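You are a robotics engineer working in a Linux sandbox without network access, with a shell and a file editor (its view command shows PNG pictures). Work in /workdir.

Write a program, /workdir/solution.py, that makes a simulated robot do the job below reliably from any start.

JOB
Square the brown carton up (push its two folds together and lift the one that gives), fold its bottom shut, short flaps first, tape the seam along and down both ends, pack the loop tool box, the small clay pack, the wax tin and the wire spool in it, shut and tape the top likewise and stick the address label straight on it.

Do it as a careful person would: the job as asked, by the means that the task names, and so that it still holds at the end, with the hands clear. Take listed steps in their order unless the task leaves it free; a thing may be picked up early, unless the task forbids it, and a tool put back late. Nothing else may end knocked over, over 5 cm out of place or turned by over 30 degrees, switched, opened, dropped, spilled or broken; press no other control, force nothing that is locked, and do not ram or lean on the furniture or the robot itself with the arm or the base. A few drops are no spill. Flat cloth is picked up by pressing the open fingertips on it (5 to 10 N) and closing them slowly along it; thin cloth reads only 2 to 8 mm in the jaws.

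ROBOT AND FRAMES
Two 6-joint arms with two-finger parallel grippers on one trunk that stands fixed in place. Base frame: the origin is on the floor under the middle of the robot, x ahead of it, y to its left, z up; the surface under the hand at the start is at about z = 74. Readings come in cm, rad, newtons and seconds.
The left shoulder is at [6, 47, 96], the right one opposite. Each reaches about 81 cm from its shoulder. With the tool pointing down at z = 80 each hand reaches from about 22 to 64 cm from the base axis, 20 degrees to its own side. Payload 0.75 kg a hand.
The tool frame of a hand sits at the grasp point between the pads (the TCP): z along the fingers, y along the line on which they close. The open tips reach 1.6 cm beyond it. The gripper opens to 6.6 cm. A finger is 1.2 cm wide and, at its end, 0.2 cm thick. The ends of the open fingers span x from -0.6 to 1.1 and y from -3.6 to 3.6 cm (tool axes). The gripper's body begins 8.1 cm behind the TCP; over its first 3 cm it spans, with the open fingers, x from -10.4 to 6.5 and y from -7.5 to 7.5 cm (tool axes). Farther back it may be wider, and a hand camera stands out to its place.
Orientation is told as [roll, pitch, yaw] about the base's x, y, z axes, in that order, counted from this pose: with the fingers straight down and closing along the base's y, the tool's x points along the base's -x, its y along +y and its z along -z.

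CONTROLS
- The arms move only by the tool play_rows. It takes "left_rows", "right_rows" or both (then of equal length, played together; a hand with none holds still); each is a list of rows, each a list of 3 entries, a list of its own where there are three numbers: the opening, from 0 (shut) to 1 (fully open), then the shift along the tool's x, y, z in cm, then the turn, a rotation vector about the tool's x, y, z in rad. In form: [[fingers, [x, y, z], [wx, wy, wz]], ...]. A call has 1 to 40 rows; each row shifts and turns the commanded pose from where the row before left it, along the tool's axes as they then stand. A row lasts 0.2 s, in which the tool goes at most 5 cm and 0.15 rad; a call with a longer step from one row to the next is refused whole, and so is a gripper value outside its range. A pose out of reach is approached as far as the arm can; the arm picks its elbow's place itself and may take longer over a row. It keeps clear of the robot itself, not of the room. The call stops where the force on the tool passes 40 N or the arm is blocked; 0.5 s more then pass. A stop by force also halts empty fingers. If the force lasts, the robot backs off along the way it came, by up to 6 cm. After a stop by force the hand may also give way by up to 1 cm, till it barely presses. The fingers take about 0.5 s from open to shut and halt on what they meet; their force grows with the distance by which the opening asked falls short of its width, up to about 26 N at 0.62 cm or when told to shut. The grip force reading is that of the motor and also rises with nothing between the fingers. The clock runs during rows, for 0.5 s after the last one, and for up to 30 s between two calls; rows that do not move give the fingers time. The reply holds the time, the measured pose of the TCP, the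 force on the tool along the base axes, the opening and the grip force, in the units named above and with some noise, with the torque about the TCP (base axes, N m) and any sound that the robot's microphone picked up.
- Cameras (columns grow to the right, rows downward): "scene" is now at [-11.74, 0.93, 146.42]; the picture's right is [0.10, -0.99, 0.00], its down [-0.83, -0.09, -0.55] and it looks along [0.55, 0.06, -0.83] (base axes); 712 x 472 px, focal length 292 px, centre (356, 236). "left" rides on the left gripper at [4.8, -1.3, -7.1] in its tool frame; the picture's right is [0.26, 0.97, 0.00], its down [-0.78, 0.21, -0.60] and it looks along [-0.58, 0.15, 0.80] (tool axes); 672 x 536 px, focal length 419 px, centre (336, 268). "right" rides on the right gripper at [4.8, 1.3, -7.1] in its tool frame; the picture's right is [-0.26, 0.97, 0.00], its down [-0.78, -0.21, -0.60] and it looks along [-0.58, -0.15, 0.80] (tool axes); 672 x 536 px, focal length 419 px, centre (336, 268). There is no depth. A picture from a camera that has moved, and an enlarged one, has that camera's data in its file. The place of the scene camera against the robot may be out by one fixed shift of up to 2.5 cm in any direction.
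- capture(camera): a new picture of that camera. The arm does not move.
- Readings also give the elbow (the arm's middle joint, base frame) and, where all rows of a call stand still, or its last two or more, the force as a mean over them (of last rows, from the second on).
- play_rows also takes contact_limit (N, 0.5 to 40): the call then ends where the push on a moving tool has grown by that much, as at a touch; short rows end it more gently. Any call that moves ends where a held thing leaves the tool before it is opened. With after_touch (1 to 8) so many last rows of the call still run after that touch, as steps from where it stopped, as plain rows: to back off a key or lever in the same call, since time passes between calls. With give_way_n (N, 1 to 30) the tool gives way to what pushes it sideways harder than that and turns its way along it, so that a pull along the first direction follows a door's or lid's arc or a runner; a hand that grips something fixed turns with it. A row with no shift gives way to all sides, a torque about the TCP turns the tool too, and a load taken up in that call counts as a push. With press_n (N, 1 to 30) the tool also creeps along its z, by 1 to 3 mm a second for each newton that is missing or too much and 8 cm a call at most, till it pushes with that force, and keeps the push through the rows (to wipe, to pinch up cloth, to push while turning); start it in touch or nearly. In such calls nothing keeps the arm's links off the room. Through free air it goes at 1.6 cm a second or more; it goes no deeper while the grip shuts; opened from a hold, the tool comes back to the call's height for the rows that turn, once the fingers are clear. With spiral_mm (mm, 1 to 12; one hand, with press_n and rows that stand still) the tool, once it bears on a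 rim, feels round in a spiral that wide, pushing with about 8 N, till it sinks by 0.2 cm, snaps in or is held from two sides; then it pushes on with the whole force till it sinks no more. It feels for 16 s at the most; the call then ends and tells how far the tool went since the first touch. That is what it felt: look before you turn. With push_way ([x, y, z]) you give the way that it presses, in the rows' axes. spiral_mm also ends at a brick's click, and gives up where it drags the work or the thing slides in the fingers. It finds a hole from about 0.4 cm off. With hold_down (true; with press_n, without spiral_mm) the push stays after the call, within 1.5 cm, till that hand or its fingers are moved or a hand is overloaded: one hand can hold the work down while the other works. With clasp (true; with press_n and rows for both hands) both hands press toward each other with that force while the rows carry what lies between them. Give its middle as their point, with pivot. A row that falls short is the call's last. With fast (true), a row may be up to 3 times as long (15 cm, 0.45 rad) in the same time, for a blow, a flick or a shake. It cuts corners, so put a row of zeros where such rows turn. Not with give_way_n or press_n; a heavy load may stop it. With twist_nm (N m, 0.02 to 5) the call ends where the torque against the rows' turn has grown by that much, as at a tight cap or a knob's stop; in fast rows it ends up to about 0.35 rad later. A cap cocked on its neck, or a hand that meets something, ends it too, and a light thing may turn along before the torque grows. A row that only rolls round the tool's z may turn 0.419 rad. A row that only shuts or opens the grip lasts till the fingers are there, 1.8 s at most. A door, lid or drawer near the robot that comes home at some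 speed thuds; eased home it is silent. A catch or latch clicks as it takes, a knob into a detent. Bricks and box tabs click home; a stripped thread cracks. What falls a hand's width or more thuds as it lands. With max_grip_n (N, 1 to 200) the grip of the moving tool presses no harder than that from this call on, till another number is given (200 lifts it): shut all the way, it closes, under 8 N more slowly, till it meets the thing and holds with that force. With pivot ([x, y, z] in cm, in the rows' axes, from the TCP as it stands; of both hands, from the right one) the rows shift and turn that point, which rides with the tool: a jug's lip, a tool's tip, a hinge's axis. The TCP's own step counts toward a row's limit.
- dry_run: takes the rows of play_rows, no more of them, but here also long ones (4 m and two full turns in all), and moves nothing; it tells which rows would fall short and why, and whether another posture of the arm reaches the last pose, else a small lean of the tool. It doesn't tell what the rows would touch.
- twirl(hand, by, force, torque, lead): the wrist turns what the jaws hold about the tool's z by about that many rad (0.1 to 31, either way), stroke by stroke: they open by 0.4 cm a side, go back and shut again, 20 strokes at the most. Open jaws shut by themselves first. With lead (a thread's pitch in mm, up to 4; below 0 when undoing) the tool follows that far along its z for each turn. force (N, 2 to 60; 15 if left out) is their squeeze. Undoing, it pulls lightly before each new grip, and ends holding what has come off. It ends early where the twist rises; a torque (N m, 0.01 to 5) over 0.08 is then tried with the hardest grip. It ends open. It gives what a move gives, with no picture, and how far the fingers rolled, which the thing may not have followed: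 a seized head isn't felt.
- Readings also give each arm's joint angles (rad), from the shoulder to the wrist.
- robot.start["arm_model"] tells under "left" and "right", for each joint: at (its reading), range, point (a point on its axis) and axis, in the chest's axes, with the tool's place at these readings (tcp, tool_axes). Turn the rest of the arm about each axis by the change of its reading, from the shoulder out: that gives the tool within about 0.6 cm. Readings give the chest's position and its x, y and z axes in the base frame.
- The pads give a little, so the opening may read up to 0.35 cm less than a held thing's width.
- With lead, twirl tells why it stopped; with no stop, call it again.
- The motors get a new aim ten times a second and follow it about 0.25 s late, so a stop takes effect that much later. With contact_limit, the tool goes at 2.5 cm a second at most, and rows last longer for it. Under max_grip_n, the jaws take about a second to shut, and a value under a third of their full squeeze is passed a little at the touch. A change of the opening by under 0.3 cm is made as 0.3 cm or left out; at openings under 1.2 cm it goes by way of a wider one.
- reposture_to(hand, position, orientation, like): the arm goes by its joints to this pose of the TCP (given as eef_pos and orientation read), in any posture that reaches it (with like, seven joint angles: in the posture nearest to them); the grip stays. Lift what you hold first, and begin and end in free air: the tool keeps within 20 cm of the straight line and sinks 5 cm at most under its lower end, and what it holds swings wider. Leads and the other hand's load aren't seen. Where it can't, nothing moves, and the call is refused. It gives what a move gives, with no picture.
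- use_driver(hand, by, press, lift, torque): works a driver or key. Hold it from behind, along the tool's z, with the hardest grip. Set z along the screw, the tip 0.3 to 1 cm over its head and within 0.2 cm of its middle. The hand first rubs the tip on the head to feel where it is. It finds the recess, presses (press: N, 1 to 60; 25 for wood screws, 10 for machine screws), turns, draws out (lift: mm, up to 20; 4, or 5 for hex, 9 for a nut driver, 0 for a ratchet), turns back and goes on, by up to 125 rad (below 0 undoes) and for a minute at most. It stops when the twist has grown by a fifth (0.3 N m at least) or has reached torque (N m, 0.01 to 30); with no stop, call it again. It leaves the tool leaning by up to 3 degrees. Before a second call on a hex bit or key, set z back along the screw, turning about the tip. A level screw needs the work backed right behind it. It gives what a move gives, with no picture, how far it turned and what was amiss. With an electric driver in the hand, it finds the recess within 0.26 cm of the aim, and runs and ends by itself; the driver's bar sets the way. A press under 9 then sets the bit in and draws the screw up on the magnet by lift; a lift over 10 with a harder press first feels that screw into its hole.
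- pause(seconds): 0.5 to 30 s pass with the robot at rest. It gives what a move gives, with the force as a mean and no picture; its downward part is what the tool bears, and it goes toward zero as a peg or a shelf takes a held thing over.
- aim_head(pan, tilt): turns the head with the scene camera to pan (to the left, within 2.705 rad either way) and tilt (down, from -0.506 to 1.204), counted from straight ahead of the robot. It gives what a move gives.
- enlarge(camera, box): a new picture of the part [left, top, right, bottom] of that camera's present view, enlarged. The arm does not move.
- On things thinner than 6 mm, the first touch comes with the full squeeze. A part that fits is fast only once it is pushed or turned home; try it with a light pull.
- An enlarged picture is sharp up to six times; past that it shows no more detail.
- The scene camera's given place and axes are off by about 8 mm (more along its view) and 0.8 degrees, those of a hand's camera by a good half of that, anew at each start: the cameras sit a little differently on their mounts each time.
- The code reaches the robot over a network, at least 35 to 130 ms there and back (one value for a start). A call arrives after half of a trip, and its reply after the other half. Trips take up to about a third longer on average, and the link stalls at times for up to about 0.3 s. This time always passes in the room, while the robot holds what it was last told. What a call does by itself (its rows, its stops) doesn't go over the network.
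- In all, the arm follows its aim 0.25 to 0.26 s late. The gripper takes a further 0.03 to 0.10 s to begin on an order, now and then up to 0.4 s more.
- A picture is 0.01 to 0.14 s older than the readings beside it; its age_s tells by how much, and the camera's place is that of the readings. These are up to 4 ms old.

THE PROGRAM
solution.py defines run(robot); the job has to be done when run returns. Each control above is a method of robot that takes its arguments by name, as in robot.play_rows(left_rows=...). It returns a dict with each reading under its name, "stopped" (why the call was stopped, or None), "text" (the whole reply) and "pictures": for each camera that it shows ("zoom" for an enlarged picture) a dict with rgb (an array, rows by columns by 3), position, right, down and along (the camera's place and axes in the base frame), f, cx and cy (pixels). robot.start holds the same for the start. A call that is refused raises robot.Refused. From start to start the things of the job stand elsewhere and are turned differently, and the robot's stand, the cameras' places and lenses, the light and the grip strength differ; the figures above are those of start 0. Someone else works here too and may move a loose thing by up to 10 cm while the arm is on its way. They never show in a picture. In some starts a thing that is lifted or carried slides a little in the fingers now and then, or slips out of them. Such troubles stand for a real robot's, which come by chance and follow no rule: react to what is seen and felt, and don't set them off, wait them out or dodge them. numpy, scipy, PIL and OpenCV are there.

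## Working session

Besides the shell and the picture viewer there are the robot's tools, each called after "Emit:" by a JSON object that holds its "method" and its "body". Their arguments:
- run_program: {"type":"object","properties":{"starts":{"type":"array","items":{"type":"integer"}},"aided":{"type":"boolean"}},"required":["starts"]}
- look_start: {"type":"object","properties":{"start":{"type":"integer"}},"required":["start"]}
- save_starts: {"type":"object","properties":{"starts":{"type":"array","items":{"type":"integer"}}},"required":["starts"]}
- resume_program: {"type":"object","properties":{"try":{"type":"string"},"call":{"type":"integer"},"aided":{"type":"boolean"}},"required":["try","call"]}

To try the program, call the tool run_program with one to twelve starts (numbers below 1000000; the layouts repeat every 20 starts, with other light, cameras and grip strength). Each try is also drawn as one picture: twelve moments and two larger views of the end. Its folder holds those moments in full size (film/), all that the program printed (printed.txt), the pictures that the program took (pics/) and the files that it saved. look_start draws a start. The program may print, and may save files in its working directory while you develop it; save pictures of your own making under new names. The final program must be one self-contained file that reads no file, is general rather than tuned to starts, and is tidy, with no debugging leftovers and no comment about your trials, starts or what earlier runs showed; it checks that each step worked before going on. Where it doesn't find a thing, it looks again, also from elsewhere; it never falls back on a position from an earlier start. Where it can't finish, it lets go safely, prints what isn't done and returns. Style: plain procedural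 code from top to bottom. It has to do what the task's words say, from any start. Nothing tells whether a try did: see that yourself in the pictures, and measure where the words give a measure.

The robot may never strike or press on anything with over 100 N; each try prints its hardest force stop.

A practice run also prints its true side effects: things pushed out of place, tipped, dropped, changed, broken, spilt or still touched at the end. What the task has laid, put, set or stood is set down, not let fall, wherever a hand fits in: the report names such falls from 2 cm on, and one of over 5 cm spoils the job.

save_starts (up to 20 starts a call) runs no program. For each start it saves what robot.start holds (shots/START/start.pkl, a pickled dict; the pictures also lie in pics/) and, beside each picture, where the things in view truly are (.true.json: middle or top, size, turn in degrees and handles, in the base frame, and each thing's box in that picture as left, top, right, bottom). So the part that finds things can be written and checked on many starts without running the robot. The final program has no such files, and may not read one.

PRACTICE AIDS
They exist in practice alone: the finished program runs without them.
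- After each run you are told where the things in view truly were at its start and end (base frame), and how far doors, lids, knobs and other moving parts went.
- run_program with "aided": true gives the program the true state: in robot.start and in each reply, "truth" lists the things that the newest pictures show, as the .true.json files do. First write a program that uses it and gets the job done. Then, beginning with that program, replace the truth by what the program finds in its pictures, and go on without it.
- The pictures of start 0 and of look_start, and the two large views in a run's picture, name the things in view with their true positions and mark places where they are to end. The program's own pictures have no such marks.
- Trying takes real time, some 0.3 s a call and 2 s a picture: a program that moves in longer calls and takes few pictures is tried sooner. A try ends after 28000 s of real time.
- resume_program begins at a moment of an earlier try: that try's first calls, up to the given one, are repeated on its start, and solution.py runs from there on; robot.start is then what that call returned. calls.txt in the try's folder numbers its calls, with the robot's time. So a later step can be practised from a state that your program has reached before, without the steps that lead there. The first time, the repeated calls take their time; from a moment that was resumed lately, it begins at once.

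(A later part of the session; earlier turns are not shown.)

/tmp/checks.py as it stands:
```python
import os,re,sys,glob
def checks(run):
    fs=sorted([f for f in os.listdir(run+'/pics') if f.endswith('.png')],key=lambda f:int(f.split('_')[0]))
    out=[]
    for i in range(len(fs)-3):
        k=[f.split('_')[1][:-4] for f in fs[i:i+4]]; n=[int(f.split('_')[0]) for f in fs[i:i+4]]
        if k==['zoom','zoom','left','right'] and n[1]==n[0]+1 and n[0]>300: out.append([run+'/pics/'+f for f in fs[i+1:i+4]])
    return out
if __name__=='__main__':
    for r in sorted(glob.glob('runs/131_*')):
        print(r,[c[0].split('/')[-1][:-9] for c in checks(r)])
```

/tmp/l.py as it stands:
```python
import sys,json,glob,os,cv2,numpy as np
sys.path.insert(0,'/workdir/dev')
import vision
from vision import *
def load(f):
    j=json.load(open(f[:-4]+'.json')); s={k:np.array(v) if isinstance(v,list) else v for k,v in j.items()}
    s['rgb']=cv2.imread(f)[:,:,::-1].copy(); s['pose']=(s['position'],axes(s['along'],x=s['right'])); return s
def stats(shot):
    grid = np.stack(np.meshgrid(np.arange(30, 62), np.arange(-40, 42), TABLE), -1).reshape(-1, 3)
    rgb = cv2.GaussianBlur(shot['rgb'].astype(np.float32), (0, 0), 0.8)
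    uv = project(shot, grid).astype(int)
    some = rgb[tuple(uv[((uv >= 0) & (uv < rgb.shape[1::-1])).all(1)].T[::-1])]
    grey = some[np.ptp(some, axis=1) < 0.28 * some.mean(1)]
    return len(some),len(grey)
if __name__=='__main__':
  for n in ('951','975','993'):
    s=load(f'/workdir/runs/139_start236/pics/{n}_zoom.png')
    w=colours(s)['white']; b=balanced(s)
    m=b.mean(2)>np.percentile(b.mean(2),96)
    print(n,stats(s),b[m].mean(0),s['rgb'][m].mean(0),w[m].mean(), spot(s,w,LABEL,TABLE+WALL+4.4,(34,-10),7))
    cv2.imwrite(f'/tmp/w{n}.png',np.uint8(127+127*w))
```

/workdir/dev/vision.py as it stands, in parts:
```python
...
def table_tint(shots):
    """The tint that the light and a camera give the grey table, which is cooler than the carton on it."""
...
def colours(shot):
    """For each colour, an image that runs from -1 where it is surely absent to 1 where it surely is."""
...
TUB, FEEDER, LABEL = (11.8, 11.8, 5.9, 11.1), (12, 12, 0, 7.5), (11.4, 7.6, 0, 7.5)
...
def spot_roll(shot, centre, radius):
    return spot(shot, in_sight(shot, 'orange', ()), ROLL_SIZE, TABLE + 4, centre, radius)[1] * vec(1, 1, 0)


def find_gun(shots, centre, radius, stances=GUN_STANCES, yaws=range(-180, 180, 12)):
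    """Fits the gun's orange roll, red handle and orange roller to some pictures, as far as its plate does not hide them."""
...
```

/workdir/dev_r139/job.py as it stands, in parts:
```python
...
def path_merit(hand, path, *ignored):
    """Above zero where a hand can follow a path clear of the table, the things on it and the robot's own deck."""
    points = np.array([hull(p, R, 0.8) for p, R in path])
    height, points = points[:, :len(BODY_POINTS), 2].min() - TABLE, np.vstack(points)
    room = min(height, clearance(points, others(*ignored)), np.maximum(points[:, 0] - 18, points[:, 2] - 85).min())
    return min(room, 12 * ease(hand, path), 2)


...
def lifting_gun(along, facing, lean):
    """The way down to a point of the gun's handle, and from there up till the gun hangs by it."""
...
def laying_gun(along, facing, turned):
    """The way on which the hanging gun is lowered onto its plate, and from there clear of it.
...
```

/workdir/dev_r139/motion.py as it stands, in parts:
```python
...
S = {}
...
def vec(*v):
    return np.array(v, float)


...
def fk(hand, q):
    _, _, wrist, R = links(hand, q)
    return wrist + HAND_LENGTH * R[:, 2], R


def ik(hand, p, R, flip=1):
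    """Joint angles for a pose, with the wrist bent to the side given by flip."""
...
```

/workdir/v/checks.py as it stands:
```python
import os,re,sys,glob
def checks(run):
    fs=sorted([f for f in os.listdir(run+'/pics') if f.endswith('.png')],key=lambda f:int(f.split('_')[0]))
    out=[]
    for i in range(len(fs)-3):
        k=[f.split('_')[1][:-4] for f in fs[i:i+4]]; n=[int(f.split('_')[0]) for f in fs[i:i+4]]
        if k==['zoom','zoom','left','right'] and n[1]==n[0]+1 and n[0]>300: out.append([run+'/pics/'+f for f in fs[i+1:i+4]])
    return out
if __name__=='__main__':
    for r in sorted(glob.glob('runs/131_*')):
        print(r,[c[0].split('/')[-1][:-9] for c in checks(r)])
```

```bash
cd /workdir
python3 v/ver.py "142_*" ver; for s in 255 244 242; do ls runs/142_start$s/pics/*.png | xargs -n1 basename | sort -n | awk -F_ '$1>300' | tr '\n' ' ' | sed 's/.png//g' | cut -c1-1500; echo; done
```

```text
12
301_zoom 304_zoom 307_right 311_zoom 320_zoom 323_right 333_right 345_right 368_right 401_zoom 402_zoom 405_left 409_right 413_zoom 416_right 460_zoom 463_right 485_zoom 488_right 492_zoom 495_zoom 509_zoom 512_zoom 525_zoom 528_zoom 531_zoom 552_zoom 555_zoom 556_zoom 560_left 567_left 585_zoom 586_zoom 590_left 595_left 608_left 611_zoom 612_zoom 617_left 624_left 638_left 641_zoom 642_zoom 647_left 653_left 666_left 669_zoom 670_zoom 674_left 681_left 698_left 701_zoom 719_zoom 734_zoom 737_zoom 759_zoom 776_zoom 779_zoom 782_right 786_zoom 794_zoom 797_right 807_right 815_right 837_zoom 838_zoom 841_left 845_right 849_zoom 852_right 856_zoom 862_zoom 865_right 877_right 887_right 911_right 930_right 937_zoom 938_zoom 941_left 945_right 949_zoom 950_zoom 953_zoom 957_left 968_zoom 982_zoom 985_zoom 986_zoom 1002_zoom 1003_zoom 1006_zoom 1009_right 

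307_zoom 322_zoom 325_zoom 350_zoom 367_zoom 370_zoom 373_right 377_zoom 394_zoom 402_zoom 405_right 416_right 428_right 453_right 485_zoom 486_zoom 489_left 493_right 498_zoom 501_right 527_zoom 530_right 534_zoom 537_zoom 550_zoom 553_zoom 568_zoom 571_zoom 574_zoom 598_zoom 601_zoom 602_zoom 606_left 613_left 630_left 634_zoom 635_zoom 639_left 646_left 662_left 665_zoom 666_zoom 670_left 676_left 692_left 695_zoom 696_zoom 700_left 705_left 722_left 725_zoom 743_zoom 759_zoom 762_zoom 784_zoom 800_zoom 803_zoom 806_right 810_zoom 818_zoom 821_right 832_right 843_right 868_right 886_right 904_zoom 905_zoom 908_left 913_right 917_zoom 918_zoom 921_zoom 925_left 937_zoom 950_zoom 953_zoom 954_zoom 975_zoom 976_zoom 979_zoom 982_right 1011_zoom 1014_right 

311_zoom 314_zoom 317_right 321_zoom 327_zoom 330_right 341_right 351_right 375_zoom 376_zoom 380_left 384_right 388_zoom 391_right 395_right 400_right 421_zoom 422_zoom 426_left 430_right 434_zoom 437_right 441_right 445_right 470_zoom 474_right 478_zoom 484_zoom 487_right 496_right 508_right 533_right 551_right 559_zoom 560_zoom 563_left 567_right 571_zoom 574_right 578_zoom 591_zoom 599_zoom 602_right 613_right 625_right 635_right 647_right 669_right 688_right 695_zoom 696_zoom 699_left 703_right 707_zoom 710_right 714_zoom 718_zoom 733_zoom 736_zoom 748_zoom 751_zoom 754_zoom 772_zoom 775_zoom 776_zoom 781_left 787_left 800_left 803_zoom 804_zoom 808_left 815_left 833_left 836_zoom 837_zoom 841_left 848_left 864_left 867_zoom 868_zoom 872_left 880_left 897_left 900_zoom 919_zoom 931_zoom 934_zoom 956_zoom 971_zoom 974_zoom 977_right 981_zoom 989_zoom 992_right 1005_right 1015_right 1037_right 1055_right 1063_zoom 1064_zoom 1067_left 1071_right 1075_zoom 1076_zoom 1079_zoom 1083_left 1099_zoom 1114_zoom 1117_zoom 1118_zoom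 1135_zoom 1136_zoom 1139_zoom 1142_right 
```

View /workdir/runs/142_start255/film.png

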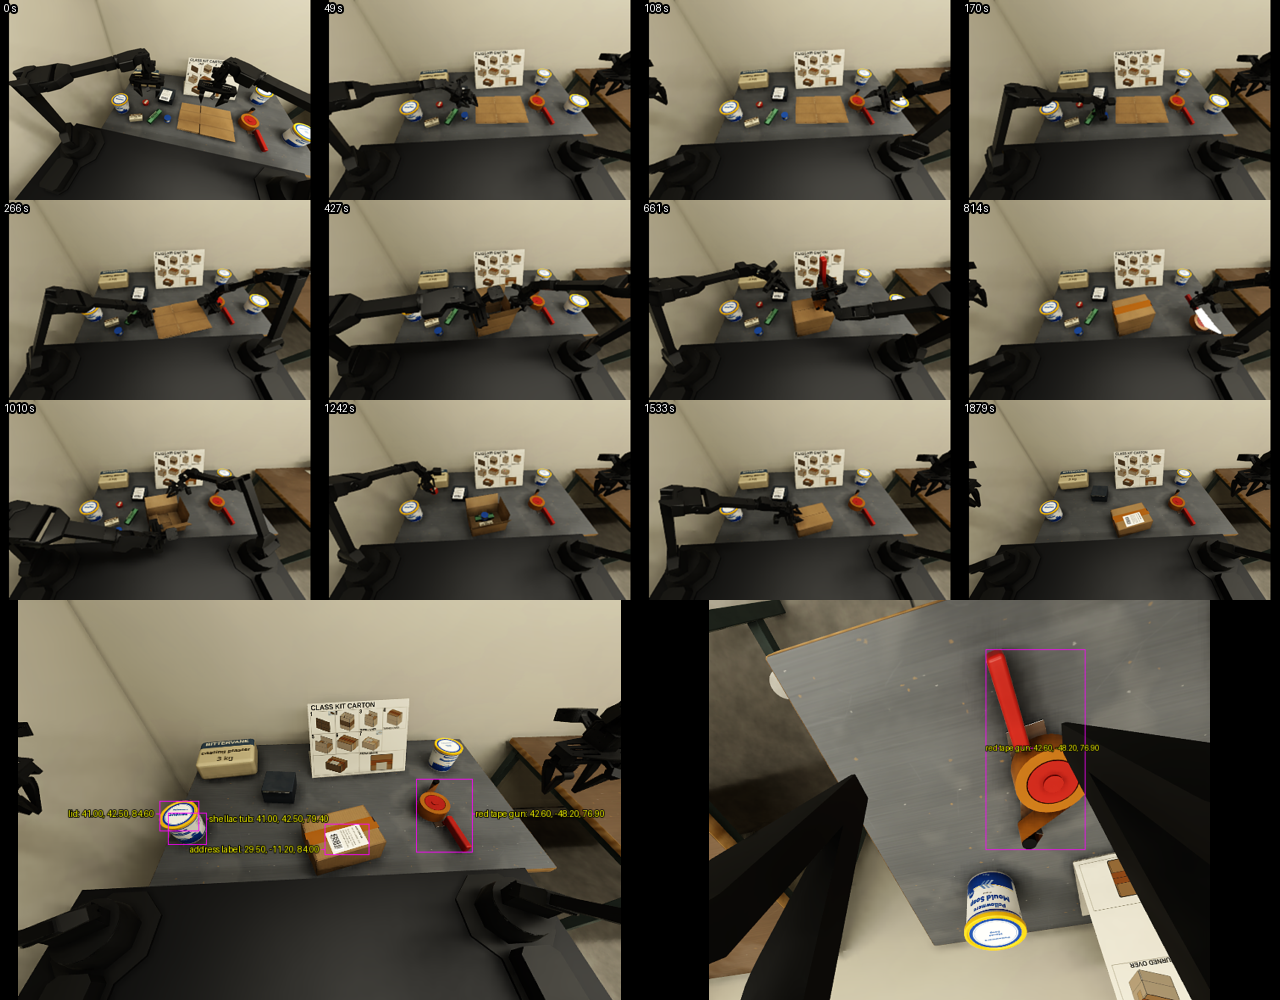

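```bash
cd /workdir; P=runs/142_start255/pics; Q=runs/142_start244/pics; R=runs/142_start242/pics; python3 mont.py v/a.png 4 0.6 $P/368_right.png $P/413_zoom.png $P/416_right.png $P/460_zoom.png $P/463_right.png $P/485_zoom.png $Q/498_zoom.png $Q/501_right.png $Q/527_zoom.png $Q/979_zoom.png $Q/982_right.png $Q/1011_zoom.png; sed -n '352,475p' runs/142_start255/calls.txt | awk '{printf "%s:%s:%s ",$1,$2,substr($4,1,4)}'; sed -n 1,95p dev/job.py
```

```text
352:735.3:play 353:735.4:enla 354:736.0:enla 355:741.3:play 356:742.4:paus 357:742.5:capt 358:747.8:play 359:752.6:play 360:753.7:paus 361:753.8:capt 362:758.8:play 363:759.6:play 364:760.5:play 365:760.5:enla 366:763.0:play 367:764.1:paus 368:764.2:capt 369:766.7:play 370:772.2:play 371:774.8:play 372:776.2:play 373:778.0:play 374:780.2:play 375:784.2:play 376:785.0:play 377:793.3:play 378:794.7:play 379:796.1:play 380:797.6:play 381:799.3:play 382:800.9:play 383:801.8:repo 384:802.6:repo 385:804.6:play 386:806.1:play 387:807.5:play 388:808.9:play 389:810.3:play 390:811.9:play 391:813.7:play 392:815.8:play 393:817.4:play 394:820.8:play 395:822.2:play 396:823.0:repo 397:823.9:repo 398:825.1:play 399:826.3:play 400:827.1:play 401:832.8:play 402:833.6:repo 403:834.4:repo 404:835.2:repo 405:836.0:repo 406:837.2:play 407:838.1:play 408:838.9:play 409:839.7:play 410:839.8:enla 411:841.5:play 412:842.5:paus 413:842.6:capt 414:844.3:play 415:848.6:play 416:851.2:play 417:852.6:play 418:854.2:play 419:856.5:play 420:861.3:play 421:862.1:play 422:864.3:play 423:866.0:play 424:867.6:play 425:869.2:play 426:871.0:play 427:873.0:play 428:875.3:play 429:876.9:play 430:880.3:play 431:881.7:play 432:882.5:play 433:884.3:play 434:884.4:enla 435:886.4:play 436:887.5:paus 437:887.6:capt 438:889.6:play 439:891.5:play 440:892.3:play 441:892.4:enla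 442:893.7:play 443:894.5:play 444:894.6:enla 445:899.7:play 446:901.6:play 447:902.6:play 448:906.8:play 449:908.6:play 450:909.7:play 451:912.7:play 452:918.9:play 453:921.6:play 454:923.0:play 455:928.0:play 456:933.0:play 457:933.1:enla 458:934.4:play 459:935.2:play 460:935.3:enla 461:940.5:play 462:942.3:play 463:943.3:play 464:947.8:play 465:949.8:play 466:952.9:play 467:959.1:play 468:961.8:play 469:963.3:play 470:968.6:play 471:974.6:play 472:974.8:enla 473:976.0:play 474:976.9:play 475:977.0:enla from vision import *

SIDE = {'left': 1, 'right': -1}
LEFT = vec(0, 1, 0)
ABEAM = rz(8) @ LEFT
AJAR, HOLD, SEAM = 0.12, 18, 22.7
LONG_FLAP = {'left': NEAR, 'right': FAR}
BODY = (((-2.5, 2.5), (-7.5, 7.5), (-11, -7.8)), ((-10.4, -2), (-2.3, 2.3), (-13, -7.5)), ((2, 6.5), (-3, 3), (-11, -7.3)),
        ((-2.5, 2.5), (-3, 3), (-20, -11)))


# ---------------------------------------------------------------- poses and small moves

def lattice(*ranges, spacing=2.5):
    return np.stack(np.meshgrid(*[np.linspace(a, b, 1 + int(np.ceil((b - a) / spacing))) for a, b in ranges]), -1).reshape(-1, 3)


BODY_POINTS = np.vstack([lattice(*part) for part in BODY])


def hull(p, R, opening):
    """Points all over a hand."""
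    fingers = [(0.25 + x * (0.85 + 0.05 * k), side * (3.3 * opening + y * (0.3 + 0.2 * k)), 1.56 - k)
               for k in range(0, 9, 2) for x in (-1, 1) for side in (-1, 1) for y in (0, 1)]
    return p + np.vstack([BODY_POINTS, fingers]) @ R.T


def at(point, R, *opening):
    """The pose that puts the fingertips at a point."""
    return (point - R @ TIP, R, *opening)


def leaning(toward, degrees, x):
    """The tool pointing down, with its wrist leant toward a side."""
    c, s = cos_sin(degrees)
    return axes(-s * np.asarray(toward) - c * UP, x=x)


def through(keys, count=5):
    """Points on the straight lines from key to key."""
    return [point for a, b in zip(keys, keys[1:]) for point in np.linspace(a, b, count + 1)[1:]]


def approach(robot, hand, p, R, opening, by):
    """Comes to a pose from a point a little off it."""
    S[hand]['grip'] = opening
    swing(robot, hand, p + by, R)
    move(robot, hand, p, step=1.5)
    settle(robot, hand)


def withdraw(robot, hand, back, up):
    shift(robot, hand, up * UP - back * S[hand]['aim'][1][:, 2])


def let_go(robot, hand):
    hold(hand, None)
    grip(robot, hand, 0.5, 3)
    withdraw(robot, hand, 7, 1)


def path_merit(hand, path, *ignored):
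    """Above zero where a hand can follow a path clear of the table, the things on it and the robot's own deck."""
    points = np.array([hull(p, R, 0.8) for p, R in path])
    height, points = points[:, :len(BODY_POINTS), 2].min() - TABLE, np.vstack(points)
    room = min(height, clearance(points, others(*ignored)), np.maximum(points[:, 0] - 18, points[:, 2] - 85).min())
    return min(room, 12 * ease(hand, path), 2)


def drag(robot, hand, name, way):
    """Presses on a thing that cannot be gripped where it lies, and draws it over the table."""
    def pressing(lean, facing, share=0, height=0, push=0):
        return *at(top + share * way + height * UP, leaning(near, lean, facing * np.cross(near, UP))), 0, -push * UP

    top = vec(*S['things'][name][:2], TABLE + S['things'][name][6]) - 0.6 * unit(way)
    near = unit((SHOULDER[hand] - top) * vec(1, 1, 0))
    lean, facing = max(product(range(0, 70, 10), (1, -1)), key=lambda style: path_merit(
        hand, [pressing(*style, *key)[:2] for key in ((0, 10), (0, 0), (1, 0))], name, 'handle') - 0.01 * style[0])
    DEBUG(robot, 'note', 'draw', lean, facing, way)
    approach(robot, hand, *pressing(lean, facing, 0, 2)[:3], 12 * UP + lean / 10 * near)
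    keys = [(0, 2, 0), (0, -0.2, 0), (0, -0.2, 7), (0.5, -0.2, 7), (1, -0.2, 7), (1, 0, 0), (1, 14, 0)]
    play(robot, {hand: [pressing(lean, facing, *key) for key in through(keys, 6)]})


def pinch_flap(robot, hand):
    hold(hand, 'flap', 0.1)
    grip(robot, hand, 0, 4)
    DEBUG(None, 'width', hand)
    if width(hand) > 0.75:
        raise Mishap(f'the {hand} hand has more than a flap in it')


# ---------------------------------------------------------------- looking round
# A box is the middle of the carton's upper hinges, the direction along its seam to the left and that across it, away from the robot.
```

View /workdir/v/a.png

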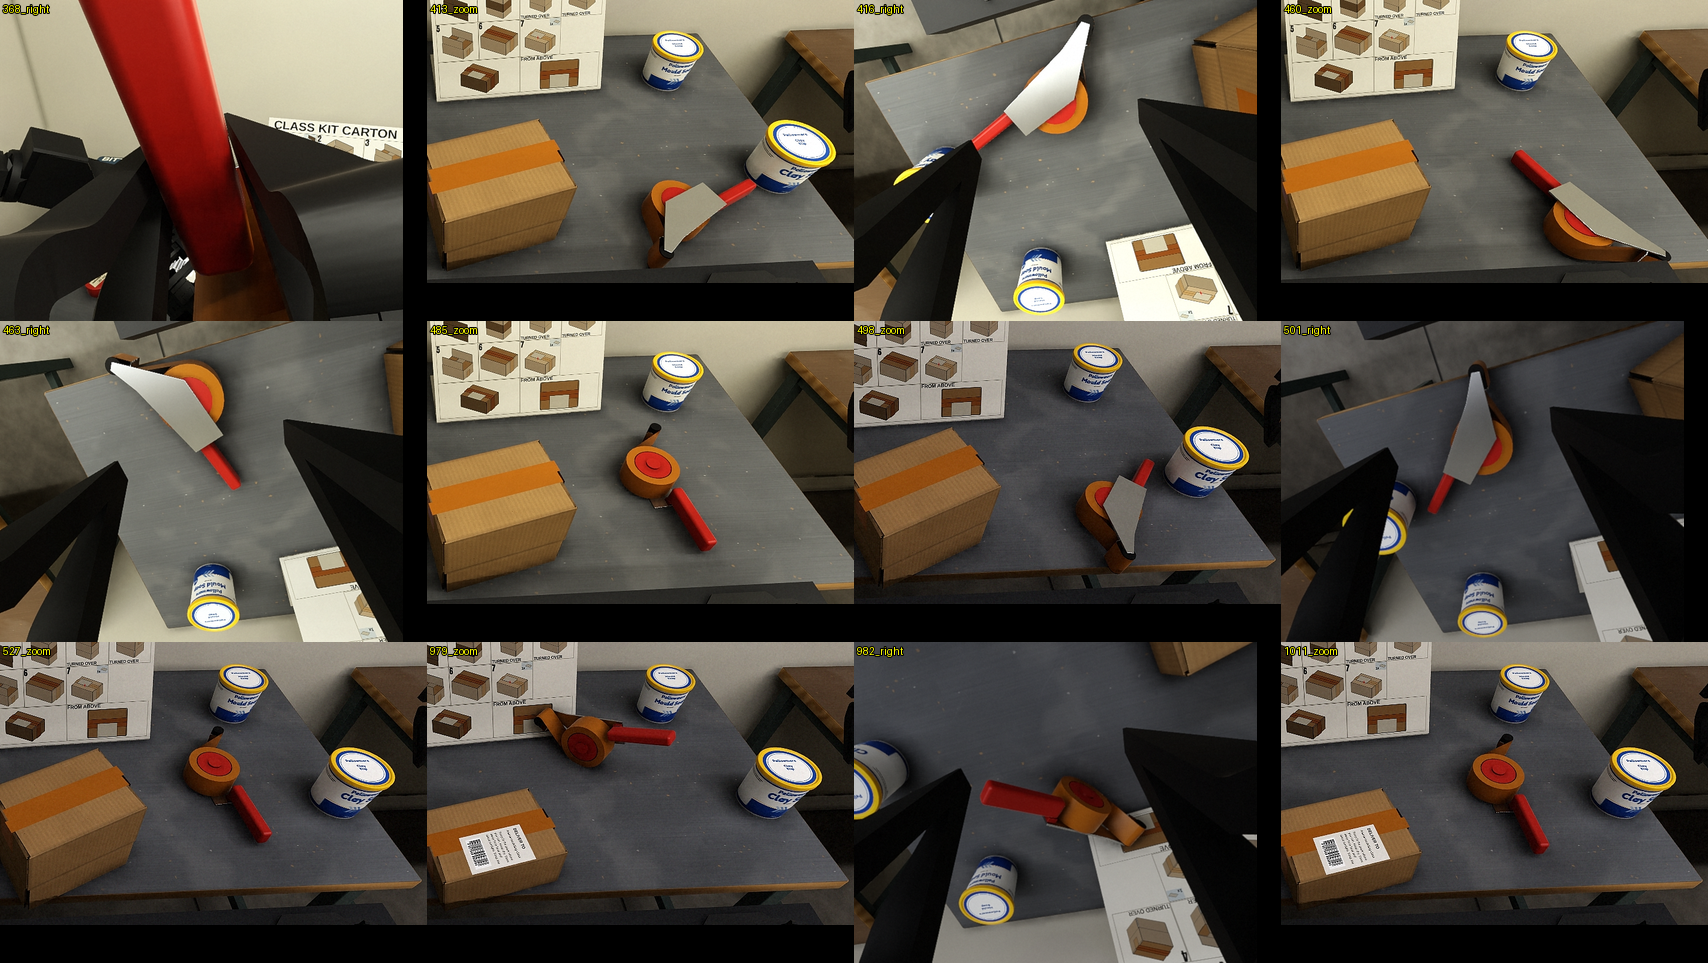

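```bash
cd /workdir; sed -n 60,175p dev/motion.py; sed -n 198,264p dev/motion.py; sed -n 309,335p dev/motion.py; sed -n 428,475p dev/vision.py; sed -n 330,345p dev/job.py; cat resume.txt | tail -3
```

```text
def rx(degrees):
    c, s = cos_sin(degrees)
    return np.array([[1, 0, 0], [0, c, -s], [0, s, c]])


def ry(degrees):
    c, s = cos_sin(degrees)
    return np.array([[c, 0, s], [0, 1, 0], [-s, 0, c]])


def rz(degrees):
    c, s = cos_sin(degrees)
    return np.array([[c, -s, 0], [s, c, 0], [0, 0, 1]])


def axes(z, x=None, y=None):
    """The rotation with the given z axis whose x (or y) axis is nearest to the given one."""
    z = unit(z)
    if x is None:
        x = np.cross(y, z)
    x = unit(np.asarray(x, float) - z * np.dot(x, z))
    return np.stack([x, np.cross(z, x), z], 1)


# ---------------------------------------------------------------- the arms

def links(hand, q):
    """Joint axes, elbow, wrist and the tool's axes."""
    s, d = SIGN[hand], np.degrees(q)
    upper = rz(s * d[0]) @ ry(d[1])
    fore = upper @ ry(d[2])
    rolled = fore @ rz(s * d[3])
    R = rolled @ ry(d[4]) @ rz(s * d[5])
    elbow = SHOULDER[hand] + upper @ vec(6, 0, 30)
    hinges = np.array([s * UP, upper[:, 1], upper[:, 1], s * fore[:, 2], rolled[:, 1], s * R[:, 2]])
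    return hinges, elbow, elbow + 30 * fore[:, 2], R


def fk(hand, q):
    _, _, wrist, R = links(hand, q)
    return wrist + HAND_LENGTH * R[:, 2], R


def ik(hand, p, R, flip=1):
    """Joint angles for a pose, with the wrist bent to the side given by flip."""
    s = SIGN[hand]
    w = np.asarray(p) - HAND_LENGTH * R[:, 2] - SHOULDER[hand]
    upper, kink = np.hypot(6, 30), np.arctan2(6, 30)
    c = np.clip((w @ w - upper ** 2 - 900) / (60 * upper), -1, 1)
    bend = np.arccos(c)
    q0 = np.arctan2(w[1], w[0])
    q1 = np.arctan2(np.hypot(w[0], w[1]), w[2]) - np.arctan2(30 * np.sin(bend), upper + 30 * c) - kink
    M = (rz(np.degrees(q0)) @ ry(np.degrees(q1 + bend + kink))).T @ R
    return vec(s * q0, q1, bend + kink, s * np.arctan2(flip * M[1, 2], flip * M[0, 2]),
               flip * np.arccos(np.clip(M[2, 2], -1, 1)), s * np.arctan2(flip * M[2, 1], -flip * M[2, 0]))


def slack(q):
    """How far a posture is from the joints' ends, the stretched arm and the straight wrist."""
    return min((q - Q_LOW).min(), (Q_HIGH - q).min(), q[2] - 0.45, abs(q[4]) - 0.15, 2.0 - q[4])


def ease(hand, path, flip=1):
    """The least slack along a path; below zero also where the wrist would have to spin round."""
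    q = np.array([ik(hand, *point[:2], flip) for point in path])
    return min(min(slack(a) for a in q), 1 - np.abs(np.diff(q, axis=0)).max(initial=0))


def leverage(hand, q, point):
    """Rows: the torque in N m at each joint for 1 N at the point."""
    hinges, elbow, wrist, _ = links(hand, q)
    roots = np.array([SHOULDER[hand], SHOULDER[hand], elbow, elbow, wrist, wrist])
    return np.cross(hinges, point - roots) / 100


def weight(hand, q):
    """The torque of the arm's own weight at each joint."""
    _, elbow, wrist, R = links(hand, q)
    parts = ((2, 7.8, 0.35 * SHOULDER[hand] + 0.65 * elbow), (3, 2.9, 0.6 * elbow + 0.4 * wrist),
             (4, 3.9, 0.2 * elbow + 0.8 * wrist), (6, 7.8, wrist + R @ vec(-1, 0, 9)))
    return -sum(load * leverage(hand, q, centre)[:, 2] * (np.arange(6) < last) for last, load, centre in parts)


def note(reply):
    S['read'].update({key: value for key, value in reply.items() if key != 'pictures'})
    return reply


def read_pose(hand):
    r = S['read']
    return np.array(r[hand + '_eef_pos']), Rot.from_euler('xyz', r[hand + '_orientation']).as_matrix() @ DOWN


def read_joints(hand):
    return np.delete(S['read'][hand + '_joint angles'], 2)


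def joints(hand):
    return read_joints(hand) + S[hand]['offset']


def pose(hand):
    return fk(hand, joints(hand))


def tip(hand):
    p, R = pose(hand)
    return p + R @ TIP


def width(hand):
    return S['read'][hand + '_width']


def begin(robot):
def command(hand, q):
    """The pose to ask for so that the soft, rubbing joints come to rest at q, bearing their load and pushing as wanted."""
    arm = S[hand]
    p, R = fk(hand, q)
    strain = leverage(hand, q, p + R @ arm['contact']) @ arm['push'] / STIFFNESS
    if arm['load'] is not None:
        strain += arm['load'][0] * leverage(hand, q, p + R @ arm['load'][1])[:, 2] / STIFFNESS
    arm.update(way=np.clip(arm['way'] + (q - arm['q'] + strain - arm['strain']) / 0.004, -1, 1), q=q, strain=strain)
    torque = weight(hand, q)
    lead = arm['way'] * (FRICTION + LOAD_FRICTION * np.abs(torque)) - SAG * torque + strain + arm['trim']
    return fk(hand, q - arm['offset'] + lead)


def rebend(robot, hand, p, R, flip):
    """Goes to a pose high in free air, with the wrist bent to the given side."""
    arm, q = S[hand], ik(hand, p, R, flip) - S[hand]['offset']
    arm['sent'] = fk(hand, q)
    note(robot.reposture_to(hand=hand, position=arm['sent'][0].tolist(), like=np.insert(q, 2, 0).tolist(),
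                            orientation=Rot.from_matrix(arm['sent'][1] @ DOWN.T).as_euler('xyz').tolist()))
    rest(hand)


def swing(robot, hand, p, R):
    """Goes to a pose by the joints, through free air, never below the straight line."""
    arm = S[hand]
    start, goal = arm['q'], ik(hand, p, R, np.sign(arm['q'][4]))
    low, path = arm['aim'][0][2], []
    for t in np.linspace(0, 1, 2 + int(np.abs((goal - start) * vec(2, 2, 1.5, 1, 1, 1)).max() / 0.12))[1:]:
        place, facing = fk(hand, start + (goal - start) * t)
        place[2] = max(place[2], low + (p[2] - low) * t)
        path.append((place, facing))
    arm['trim'] = np.zeros(6)
    play(robot, {hand: path})


def park(robot, *hands):
    for hand in hands:
        if S[hand]['q'][4] < 0:
            rebend(robot, hand, PARK[hand], DOWN, 1)
        swing(robot, hand, PARK[hand], DOWN)


def line(a, b, step=2.0, angle=0.1, count=None):
    w = rotvec(a[1].T @ b[1])
    if count is None:
        count = int(max(1, np.ceil(np.linalg.norm(b[0] - a[0]) / step), np.ceil(np.linalg.norm(w) / angle)))
    return [(a[0] + (b[0] - a[0]) * t, a[1] @ turn(w * t)) for t in np.arange(1, count + 1) / count]


def play(robot, paths, **options):
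    """Leads the hands along lists of poses, in step with each other; a pose may carry an opening and a push."""
    hands, goals = tuple(paths) if options else HANDS, []
    for k in range(max(len(path) for path in paths.values())):
        for hand, path in paths.items():
            arm, point = S[hand], path[min(k, len(path) - 1)]
            arm.update(zip(('aim', 'grip', 'push'), (point[:2], *point[2:])))
            arm['goal'] = (*command(hand, ik(hand, *arm['aim'], np.sign(arm['q'][4]))), float(np.clip(arm['grip'], 0, 1)))
        goals.append({hand: S[hand]['goal'] for hand in hands})
    while goals:
        goals = goals[send(robot, goals, **options):]
        for hand in HANDS:
            if width(hand) < S[hand]['least']:
                lost = S[hand]['holds']
                hold(hand, None)
                raise Mishap(f'the {lost} is not in the {hand} hand')


def grip(robot, hand, opening, rows=2, **options):
    S[hand]['grip'] = opening
    play(robot, {hand: [S[hand]['aim']] * rows}, **options)


def press(robot, hand, push, rows=6):
    """Changes the force with which a hand pushes where it stands."""
    arm = S[hand]
    play(robot, {hand: [(*arm['aim'], arm['grip'], f) for f in np.linspace(arm['push'], push, rows + 1)[1:]]})


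def settle(robot, *hands, within=0.15, times=3):
    """Trims the commands till the hands stand at their aims."""
    for _ in range(times):
        off = [h for h in hands if within < np.linalg.norm(pose(h)[0] - S[h]['aim'][0]) < 4]
        if not off:
            break
        for hand in off:
            arm = S[hand]
            error = arm['q'] - joints(hand)
            worth = np.abs(error) > 0.0015
            arm['way'] = np.where(worth, np.sign(error), arm['way'])
            arm['trim'] = arm['trim'] + error * worth
        play(robot, {hand: [S[hand]['aim']] * 2 for hand in off})
def find_tub(shot, name, centre, radius):
    match, place = spot(shot, colours(shot)['yellow'], TUB, TABLE + TUB[3], centre, radius, hollow=1)
    DEBUG(None, 'note', name, 100 * match, place)
    if match > 0.25:
        S['things'][name] = (*place, *TUB)


def table_edge(shot):
    """The x of the table's front edge: its brown rim, or the robot's own deck where that hides it."""
    view, grid = plan_view(shot, colours(shot)['brown'], TABLE, (28, 15), 30)
    brown = np.nanpercentile(view[44:76], 35, axis=1)
    return grid[44 + brown.argmax(), 0, 0] + 1 if brown.max() > 0 else 22


# ---------------------------------------------------------------- seeing the tape gun
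# Its axes: x up its handle from the grip, y toward its roll, z toward its side plate. Its place is that of its roll.
# It lies on its plate; after a fall it may lie plate up or stand on edge. A stance is how far it is raised and rolled.

ROLL, ROLL_SIZE = vec(-8.6, 2.6, -0.6), (10.5, 10.5, 5.25, 5.3)
GUN = (prism(ROLL[:2] + 5.25 * CIRCLE, -3, 1.8), prism(vec(3.95, -0.1) + CORNERS * vec(6.25, 1), -2.1, 0.9),
       prism([(-12, -1.5), (-18.5, -1.9), (-19.7, -3.2), (-18.5, -4.4)], -3, 1.8),
       prism([(-0.8, -1.5), (-0.8, 4.2), (-11.5, 4.2), (-19.7, -2.5), (-18.5, -4)], 2.1, 2.3))
GUN_STANCES = ((0, 0), (0, 180), (-21, 90), (15, 90), (49, 90), (186, 90))


def gun_pose(place, raised=0, rolled=0):
    """The pose of the gun on the table with its roll over a place, its handle raised and its plate rolled off the table by some angles."""
    R = rz(place[2]) @ ry(raised) @ DOWN @ rx(rolled)
    return vec(*(place[:2] - R[:2] @ ROLL), TABLE - (np.vstack(GUN) @ R[2]).min()), R


def spot_roll(shot, centre, radius):
    return spot(shot, in_sight(shot, 'orange', ()), ROLL_SIZE, TABLE + 4, centre, radius)[1] * vec(1, 1, 0)


def find_gun(shots, centre, radius, stances=GUN_STANCES, yaws=range(-180, 180, 12)):
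    """Fits the gun's orange roll, red handle and orange roller to some pictures, as far as its plate does not hide them."""
    def shown(state, parts=slice(3)):
        p, R = gun_pose(state[:3], *state[3:])
        solids = [p + part @ R.T for part in GUN]
        return np.array([covered(shot, orange, solids[parts], solids[3:] if (shot['pose'][0] - p) @ R[:, 2] > 2.3 else ())
                         for shot, orange in zip(shots, oranges)])

    def score(state):
        return shown(state)[:, 0] @ pixels * (0.97 if state[4] else 1)

    roll, oranges, fits = spot_roll(shots[0], centre, radius), [in_sight(shot, 'orange', ()) for shot in shots], []
    pixels = [np.sum((roll + TABLE * UP - shot['pose'][0]) ** 2) / shot['f'] ** 2 for shot in shots]
    """Rolls the carton from its open flaps onto its side, and from there onto its taped bottom."""
    find_stance(robot, ('on flaps', 0, 90), ('lying', -1, 90), ('on bottom', 0, 0))
    if S['stance'] != 'on bottom':
        carry_by_ends(robot, 90)
    return S['stance'] == 'on bottom'


# ---------------------------------------------------------------- taping
# The hand grips the gun's handle at a slant to the gun's axes.

ROLLER, GUN_LOAD = vec(-18.5, -3.17, -0.7), (3.8, vec(-9.1, 1.4, -2.3))
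HANDLE_END, SLANT = vec(-3.2, 0, -1.3), ry(12)
ASIDE = (0, 0.7, -0.7)


def gun_facing(yaw, pitch, lean):
135_start120 8
135_start140 8
135_start180 8
```

```bash
cd /workdir; sed -n 475,492p dev/vision.py; sed -n 1,58p dev/motion.py | grep -n "=" | head -30; grep -n "def others" -A8 dev/vision.py; grep -n "def clearance" -A8 dev/vision.py; cat > /tmp/g1.py <<'E'
exec(open('/tmp/l.py').read().split("if __name__")[0])
from back import *
np.set_printoptions(precision=1,suppress=True,linewidth=200)
def setup(run,z,h,tub,home):
    S.clear(); S.update(things={'right tub':(*tub,0,*TUB)},stance='on flaps',carton=vec(33.5,-10.4,13.5,0,90,90,90,90,0)[:9])
    S['carton']=np.r_[33.5,-10.4,13.5,0,90,90,90,90,90][:9]
    S['things']['carton']=(33.5,-10.4,13.5,16,23,0,18)
    shots=[load(f'/workdir/runs/{run}/pics/{f}.png') for f in (h,z)]
    for s,c in zip(shots,('right','scene')): s['camera']=c; S[c]=dict(tint=table_tint([s]))
    import vision
    vision.in_sight=lambda shot,colour,names:colours(shot)[colour]
    ok=find_gun(shots,spot_roll(shots[1],(50,-46),22)[:2],15); S['gun home']=vec(*home)
    print(ok,S['gun'],S['gun stance'],S['things']['handle'])
def plan():
    def merit(along, facing, lean, turned):
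        lifting, laying = lifting_gun(along, facing, lean), laying_gun(along, facing, turned)
        worst = min(path_merit('right', lifting, 'handle'), path_merit('right', laying, 'roll', 'handle'))
        return worst - 0.01 * abs(lean) - 0.015 * abs(turned) + 0.06 * along
    choices = sorted(product((6, 2.5), (1, -1), (-30, -15, 0, 15, 30), (-35, -15, 0, 15, 35)),key=lambda c:-merit(*c))
    for c in choices[:4]: print(c,round(merit(*c),2))
    a,f,l,t=choices[0]; li,la=lifting_gun(a,f,l),laying_gun(a,f,t)
    for p,R in li+la: print(p,R[:,0],R[:,2],ik('right',p,R))
    start,goal=ik('right',*li[-1]),ik('right',*la[0])
    for t in np.linspace(0,1,9): p,R=fk('right',start+(goal-start)*t); print('  swing',p,R[:,0],R[:,2])
if __name__=='__main__':
  setup('142_start255','413_zoom','416_right',(41,-72),(46.5,-47,5)); plan()
  setup('142_start244','498_zoom','501_right',(46,-72),(52,-47,5)); plan()
E
python3 /tmp/g1.py
```

```text
    pixels = [np.sum((roll + TABLE * UP - shot['pose'][0]) ** 2) / shot['f'] ** 2 for shot in shots]
    for raised, rolled in stances:
        guesses = [vec(*roll + step, raised, rolled) for step in product((-4, 0, 4), (-4, 0, 4), yaws)]
        fits += [climb(score, guess, vec(2, 2, 6, 8 * (rolled == 90), 0), 4) for guess in sorted(guesses, key=score)[-3:]]
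    state, _ = max(fits, key=lambda fit: fit[1])
    match = min(shown(state, slice(k, k + 1))[:, 1].max() for k in (0, 1))
    if match > 0.25:
        S['gun'], S['gun stance'] = state[:3], tuple(state[3:])
        S['things'].update(roll=(*state[:3], *ROLL_SIZE[:3], 10.5 if state[4] == 90 else 5.3),
                           handle=(*beyond(state, -12.55, -2.7), 12.5, 2, 0, 4.4))
    DEBUG(None, 'gun', match, shots, fits)
    return match > 0.25


def handle_in_hand(shot):
    """From the outline of the held gun's red handle: its slant in the jaws, and the place of its near face's lower end."""
    r, g, b = np.moveaxis(cv2.GaussianBlur(shot['rgb'].astype(float), (0, 0), 0.8), 2, 0)
    red, rows, (p, R), sides = r - 2 * g + b, np.arange(160), shot['tool'], []
13:HANDS = ('left', 'right')
14:TABLE = 74.0
15:UP = np.array([0.0, 0.0, 1.0])
16:DOWN = np.diag([-1.0, 1.0, -1.0])
17:SHOULDER = {'left': np.array([6.0, 47.0, 96.0]), 'right': np.array([6.0, -47.0, 96.0])}
18:PARK = {'left': np.array([25.0, 55.0, 110.0]), 'right': np.array([25.0, -55.0, 110.0])}
19:SIGN = {'left': -1, 'right': 1}
20:Q_LOW = np.array([-3.054, -1.815, 0.035, -3.054, -1.8326, -3.054])
21:Q_HIGH = np.array([3.054, 1.2217, 3.1067, 3.054, 2.199, 3.054])
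22:HAND_LENGTH = 19.97
23:TIP = np.array([0.25, 0.0, 1.56])
24:STIFFNESS = np.array([140.0, 290.0, 450.0, 65.0, 180.0, 20.0])
25:SAG = np.radians([0.0, 0.19, 0.075, 0.55, 0.25, 0.0])
26:FRICTION = np.radians([0.17, 0.35, 0.25, 0.26, 0.22, 0.18])
27:LOAD_FRICTION = np.radians([0.0, 0.085, 0.06, 0.0, 0.0, 0.0])
28:S = {}
353:def others(*names):
354-    return [name for name in S['things'] if name not in names]
355-
356-
357-def prism(outline, low, high):
358-    return np.vstack([np.c_[outline, np.full(len(outline), z)] for z in (low, high)])
359-
360-
361-def solid(thing, foot=0):
349:def clearance(points, names):
350-    return min(np.maximum(beside(points, S['things'][name]), points[:, 2] - TABLE - S['things'][name][6]).min() for name in names)
351-
352-
353-def others(*names):
354-    return [name for name in S['things'] if name not in names]
355-
356-
357-def prism(outline, low, high):
True [ 39.  -14.  -70.9] (np.float64(16.0), np.float64(90.0)) (np.float64(32.33726492104017), np.float64(-3.027285601657253), np.float64(-70.875), 12.5, 2, 0, 4.4)
(6, 1, 0, 0) -3.7
(6, 1, 0, -15) -3.93
(6, 1, 0, 15) -3.93
(6, 1, -15, 0) -3.94
[ 34.5  -1.5 103.8] [-0.3  0.9  0. ] [ 0. -0. -1.] [1.  0.8 0.3 0.  2.  2.2]
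[34.5 -1.5 85.8] [-0.3  0.9  0. ] [ 0. -0. -1.] [1.  0.8 1.1 0.  1.3 2.2]
[34.5 -1.5 93.8] [-0.3  0.9  0. ] [ 0. -0. -1.] [1.  0.7 0.9 0.  1.5 2.2]
[ 30.4  -8.  105. ] [-0.3  0.9  0. ] [-0. -0. -1.] [1.  0.4 1.1 0.  1.7 2.2]
[ 45.9 -39.6 103.9] [-0.8 -0.1 -0.6] [ 0.6  0.1 -0.8] [ 0.2 -0.2  2.1 -0.2  0.6  0.2]
[ 45.9 -39.6  99.9] [-0.8 -0.1 -0.6] [ 0.6  0.1 -0.8] [ 0.2 -0.2  2.2 -0.2  0.5  0.3]
[ 42.1 -40.   96.2] [-0.8 -0.1 -0.5] [ 0.5  0.  -0.8] [ 0.2 -0.2  2.3 -0.2  0.5  0.3]
[ 38.5 -40.3  92.1] [-0.9 -0.1 -0.4] [ 0.4  0.  -0.9] [ 0.2 -0.2  2.4 -0.1  0.6  0.2]
[ 35.4 -40.5  89.7] [-1.  -0.1 -0.3] [ 0.3  0.  -1. ] [ 0.2 -0.2  2.4 -0.1  0.6  0.2]
[ 32.8 -40.8  86.2] [-1.  -0.1 -0.2] [ 0.2  0.  -1. ] [ 0.2 -0.1  2.4 -0.   0.7  0.2]
[ 31.3 -40.9  81.8] [-1.  -0.1  0. ] [ 0.  0. -1.] [0.2 0.1 2.4 0.  0.7 0.1]
[ 31.4 -42.4  82.2] [-1.  -0.1  0. ] [-0.   0.2 -1. ] [ 0.   0.1  2.4  0.3  0.7 -0.3]
[ 31.6 -44.1  82.1] [-1.  -0.1 -0. ] [-0.   0.4 -0.9] [-0.2  0.1  2.4  0.6  0.8 -0.7]
[ 31.7 -45.9  81.5] [-1.  -0.1  0. ] [-0.1  0.6 -0.8] [-0.4  0.3  2.3  0.7  1.  -1. ]
[ 31.9 -47.5  80.4] [-1.  -0.1  0. ] [-0.1  0.8 -0.6] [-0.6  0.5  2.2  0.8  1.2 -1.2]
[ 32.2 -50.8  84.2] [-1.  -0.1  0. ] [-0.1  0.8 -0.6] [-0.6  0.4  2.1  0.7  1.4 -1.1]
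  swing [ 30.4  -8.  105. ] [-0.3  0.9 -0. ] [-0. -0. -1.]
  swing [ 34.3 -11.  104.9] [-0.5  0.9  0. ] [ 0.1  0.1 -1. ]
  swing [ 37.8 -14.4 104.8] [-0.6  0.8 -0. ] [ 0.1  0.1 -1. ]
  swing [ 40.7 -18.2 104.7] [-0.7  0.7 -0.1] [ 0.2  0.1 -1. ]
  swing [ 43.  -22.3 104.6] [-0.8  0.6 -0.2] [ 0.3  0.1 -0.9]
  swing [ 44.7 -26.7 104.5] [-0.8  0.4 -0.3] [ 0.4  0.1 -0.9]
  swing [ 45.7 -31.1 104.3] [-0.9  0.3 -0.4] [ 0.5  0.1 -0.9]
  swing [ 46.1 -35.4 104.1] [-0.8  0.1 -0.6] [ 0.6  0.1 -0.8]
  swing [ 45.9 -39.6 103.9] [-0.8 -0.1 -0.6] [ 0.6  0.1 -0.8]
True [ 38.5 -50.  139.1] (np.float64(0.0), np.float64(180.0)) (np.float64(49.756455036236304), np.float64(-56.17128187795619), np.float64(139.125), 12.5, 2, 0, 4.4)
(2.5, -1, 15, 15) 1.52
(2.5, 1, 15, 0) 1.34
(2.5, -1, 15, -35) 1.22
(2.5, -1, 15, 35) 1.22
[ 45.2 -59.2  94.5] [ 0.7 -0.6  0.3] [ 0.2 -0.2 -1. ] [-0.2  0.1  1.9 -0.1  0.9 -2.6]
[ 45.2 -59.2  76.5] [ 0.7 -0.6  0.3] [ 0.2 -0.2 -1. ] [-0.2  0.5  2.1 -0.3  0.4 -2.4]
[ 45.2 -59.2  84.5] [ 0.7 -0.6  0.3] [ 0.2 -0.2 -1. ] [-0.2  0.3  2.  -0.2  0.6 -2.5]
[ 45.2 -59.2 101.5] [ 0.8 -0.7  0. ] [-0. -0. -1.] [-0.3  0.2  1.5  0.   1.5 -2.7]
[ 51.  -50.1 101.3] [0.7 0.3 0.6] [ 0.6  0.2 -0.8] [-0.2 -0.   1.9  0.6  0.7  2.2]
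[ 51.  -50.1  97.3] [0.7 0.3 0.6] [ 0.6  0.2 -0.8] [-0.2  0.   2.   0.7  0.6  2.1]
[ 48.4 -51.1  95.3] [0.8 0.3 0.5] [ 0.5  0.2 -0.8] [-0.2  0.   2.   0.5  0.7  2.2]
[ 46.1 -51.9  92.8] [0.9 0.3 0.4] [ 0.4  0.1 -0.9] [-0.2  0.   2.1  0.4  0.7  2.3]
[ 44.3 -52.6  89. ] [0.9 0.3 0.3] [ 0.3  0.1 -1. ] [-0.2  0.1  2.1  0.3  0.7  2.4]
[ 42.9 -53.1  83.5] [0.9 0.3 0.2] [ 0.1  0.1 -1. ] [-0.2  0.2  2.1  0.1  0.7  2.5]
[ 42.5 -53.2  76.8] [0.9 0.3 0. ] [ 0.  0. -1.] [-0.2  0.5  2.   0.   0.7  2.6]
[ 42.5 -53.2  90.8] [0.9 0.3 0. ] [ 0.  0. -1.] [-0.2  0.2  1.9  0.   1.1  2.6]
  swing [ 45.2 -59.2 101.5] [ 0.8 -0.7 -0. ] [-0.  0. -1.]
  swing [ 46.2 -57.7 101. ] [ 0.2 -1.  -0. ] [ 0.1  0.  -1. ]
  swing [ 47.2 -56.2 100.7] [-0.4 -0.9 -0.1] [ 0.2  0.1 -1. ]
  swing [ 48.  -54.8 100.6] [-0.8 -0.5 -0.3] [ 0.2  0.1 -1. ]
  swing [ 48.8 -53.5 100.6] [-0.9  0.1 -0.3] [ 0.3  0.2 -0.9]
  swing [ 49.5 -52.3 100.7] [-0.7  0.7 -0.2] [ 0.4  0.2 -0.9]
  swing [ 50.1 -51.4 100.9] [-0.2  1.   0.1] [ 0.5  0.2 -0.9]
  swing [ 50.6 -50.7 101.1] [0.4 0.8 0.5] [ 0.5  0.2 -0.8]
  swing [ 51.  -50.1 101.3] [0.7 0.3 0.6] [ 0.6  0.2 -0.8]
```

```bash
cd /workdir; sed -i 's/spot_roll(shots\[1\],(50,-46),22)/spot_roll(shots[1],(42,-50),12)/' /tmp/g1.py; sed -i "s/^  setup('142_start244'.*//" /tmp/g1.py; python3 /tmp/g1.py; python3 - <<'E'
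import json
for f in ('413_zoom','416_right'): print(json.load(open(f'/workdir/runs/142_start255/pics/{f}.json'))['position'])
E
ls runs/142_start255/film
```

```text
True [ 31.  -46.8 115.9] (np.float64(0.0), np.float64(180.0)) (np.float64(38.90625633739144), np.float64(-56.863536015037354), np.float64(115.875), 12.5, 2, 0, 4.4)
(2.5, 1, 15, 0) 1.98
(2.5, -1, 0, 15) 1.92
(2.5, 1, 15, -15) 1.76
(2.5, 1, 15, 15) 1.76
[ 33.5 -57.9  94.5] [-0.4  0.9 -0.3] [ 0.1 -0.2 -1. ] [-0.2 -0.2  2.2 -0.2  1.   1. ]
[ 33.5 -57.9  76.5] [-0.4  0.9 -0.3] [ 0.1 -0.2 -1. ] [-0.2  0.3  2.5 -0.7  0.3  1.5]
[ 33.5 -57.9  84.5] [-0.4  0.9 -0.3] [ 0.1 -0.2 -1. ] [-0.2 -0.   2.4 -0.4  0.6  1.2]
[ 33.5 -57.9 101.5] [-0.4  0.9  0. ] [-0. -0. -1.] [-0.4 -0.2  1.9  0.   1.4  0.7]
[ 44.7 -49.8 101.3] [-0.8 -0.1 -0.6] [ 0.6  0.1 -0.8] [-0.1 -0.3  2.2  0.3  0.6 -0.4]
[ 44.7 -49.8  97.3] [-0.8 -0.1 -0.6] [ 0.6  0.1 -0.8] [-0.1 -0.2  2.3  0.4  0.4 -0.5]
[ 42.  -50.   95.3] [-0.8 -0.1 -0.5] [ 0.5  0.  -0.8] [-0.2 -0.2  2.3  0.3  0.5 -0.4]
[ 39.5 -50.2  92.8] [-0.9 -0.1 -0.4] [ 0.4  0.  -0.9] [-0.2 -0.2  2.3  0.2  0.6 -0.4]
[ 37.6 -50.4  89. ] [-1.  -0.1 -0.3] [ 0.3  0.  -1. ] [-0.2 -0.1  2.4  0.1  0.6 -0.3]
[ 36.2 -50.5  83.5] [-1.  -0.1 -0.2] [ 0.2  0.  -1. ] [-0.1  0.   2.4  0.1  0.6 -0.3]
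[ 35.7 -50.6  76.8] [-1.  -0.1  0. ] [ 0.  0. -1.] [-0.1  0.3  2.3  0.   0.5 -0.2]
[ 35.7 -50.6  90.8] [-1.  -0.1  0. ] [ 0.  0. -1.] [-0.1 -0.1  2.2  0.   1.  -0.2]
  swing [ 33.5 -57.9 101.5] [-0.4  0.9  0. ] [-0.  0. -1.]
  swing [ 35.2 -56.9 101. ] [-0.6  0.8 -0. ] [ 0.1  0.  -1. ]
  swing [ 36.9 -55.8 100.6] [-0.7  0.7 -0.1] [ 0.2  0.  -1. ]
  swing [ 38.5 -54.8 100.4] [-0.8  0.6 -0.2] [ 0.3  0.  -1. ]
  swing [ 40.  -53.7 100.3] [-0.8  0.5 -0.3] [ 0.3  0.  -0.9]
  swing [ 41.4 -52.7 100.4] [-0.9  0.3 -0.4] [ 0.4  0.  -0.9]
  swing [ 42.6 -51.6 100.6] [-0.9  0.2 -0.5] [ 0.5  0.  -0.9]
  swing [ 43.7 -50.7 100.9] [-0.8  0.1 -0.6] [ 0.6  0.1 -0.8]
  swing [ 44.7 -49.8 101.3] [-0.8 -0.1 -0.6] [ 0.6  0.1 -0.8]
[-10.56, -0.53, 147.72]
[21.43, -43.15, 120.09]
00_0s.png
01_49s.png
02_108s.png
03_170s.png
04_266s.png
05_427s.png
06_661s.png
07_814s.png
08_1010s.png
09_1242s.png
10_1533s.png
11_1879s.png
```

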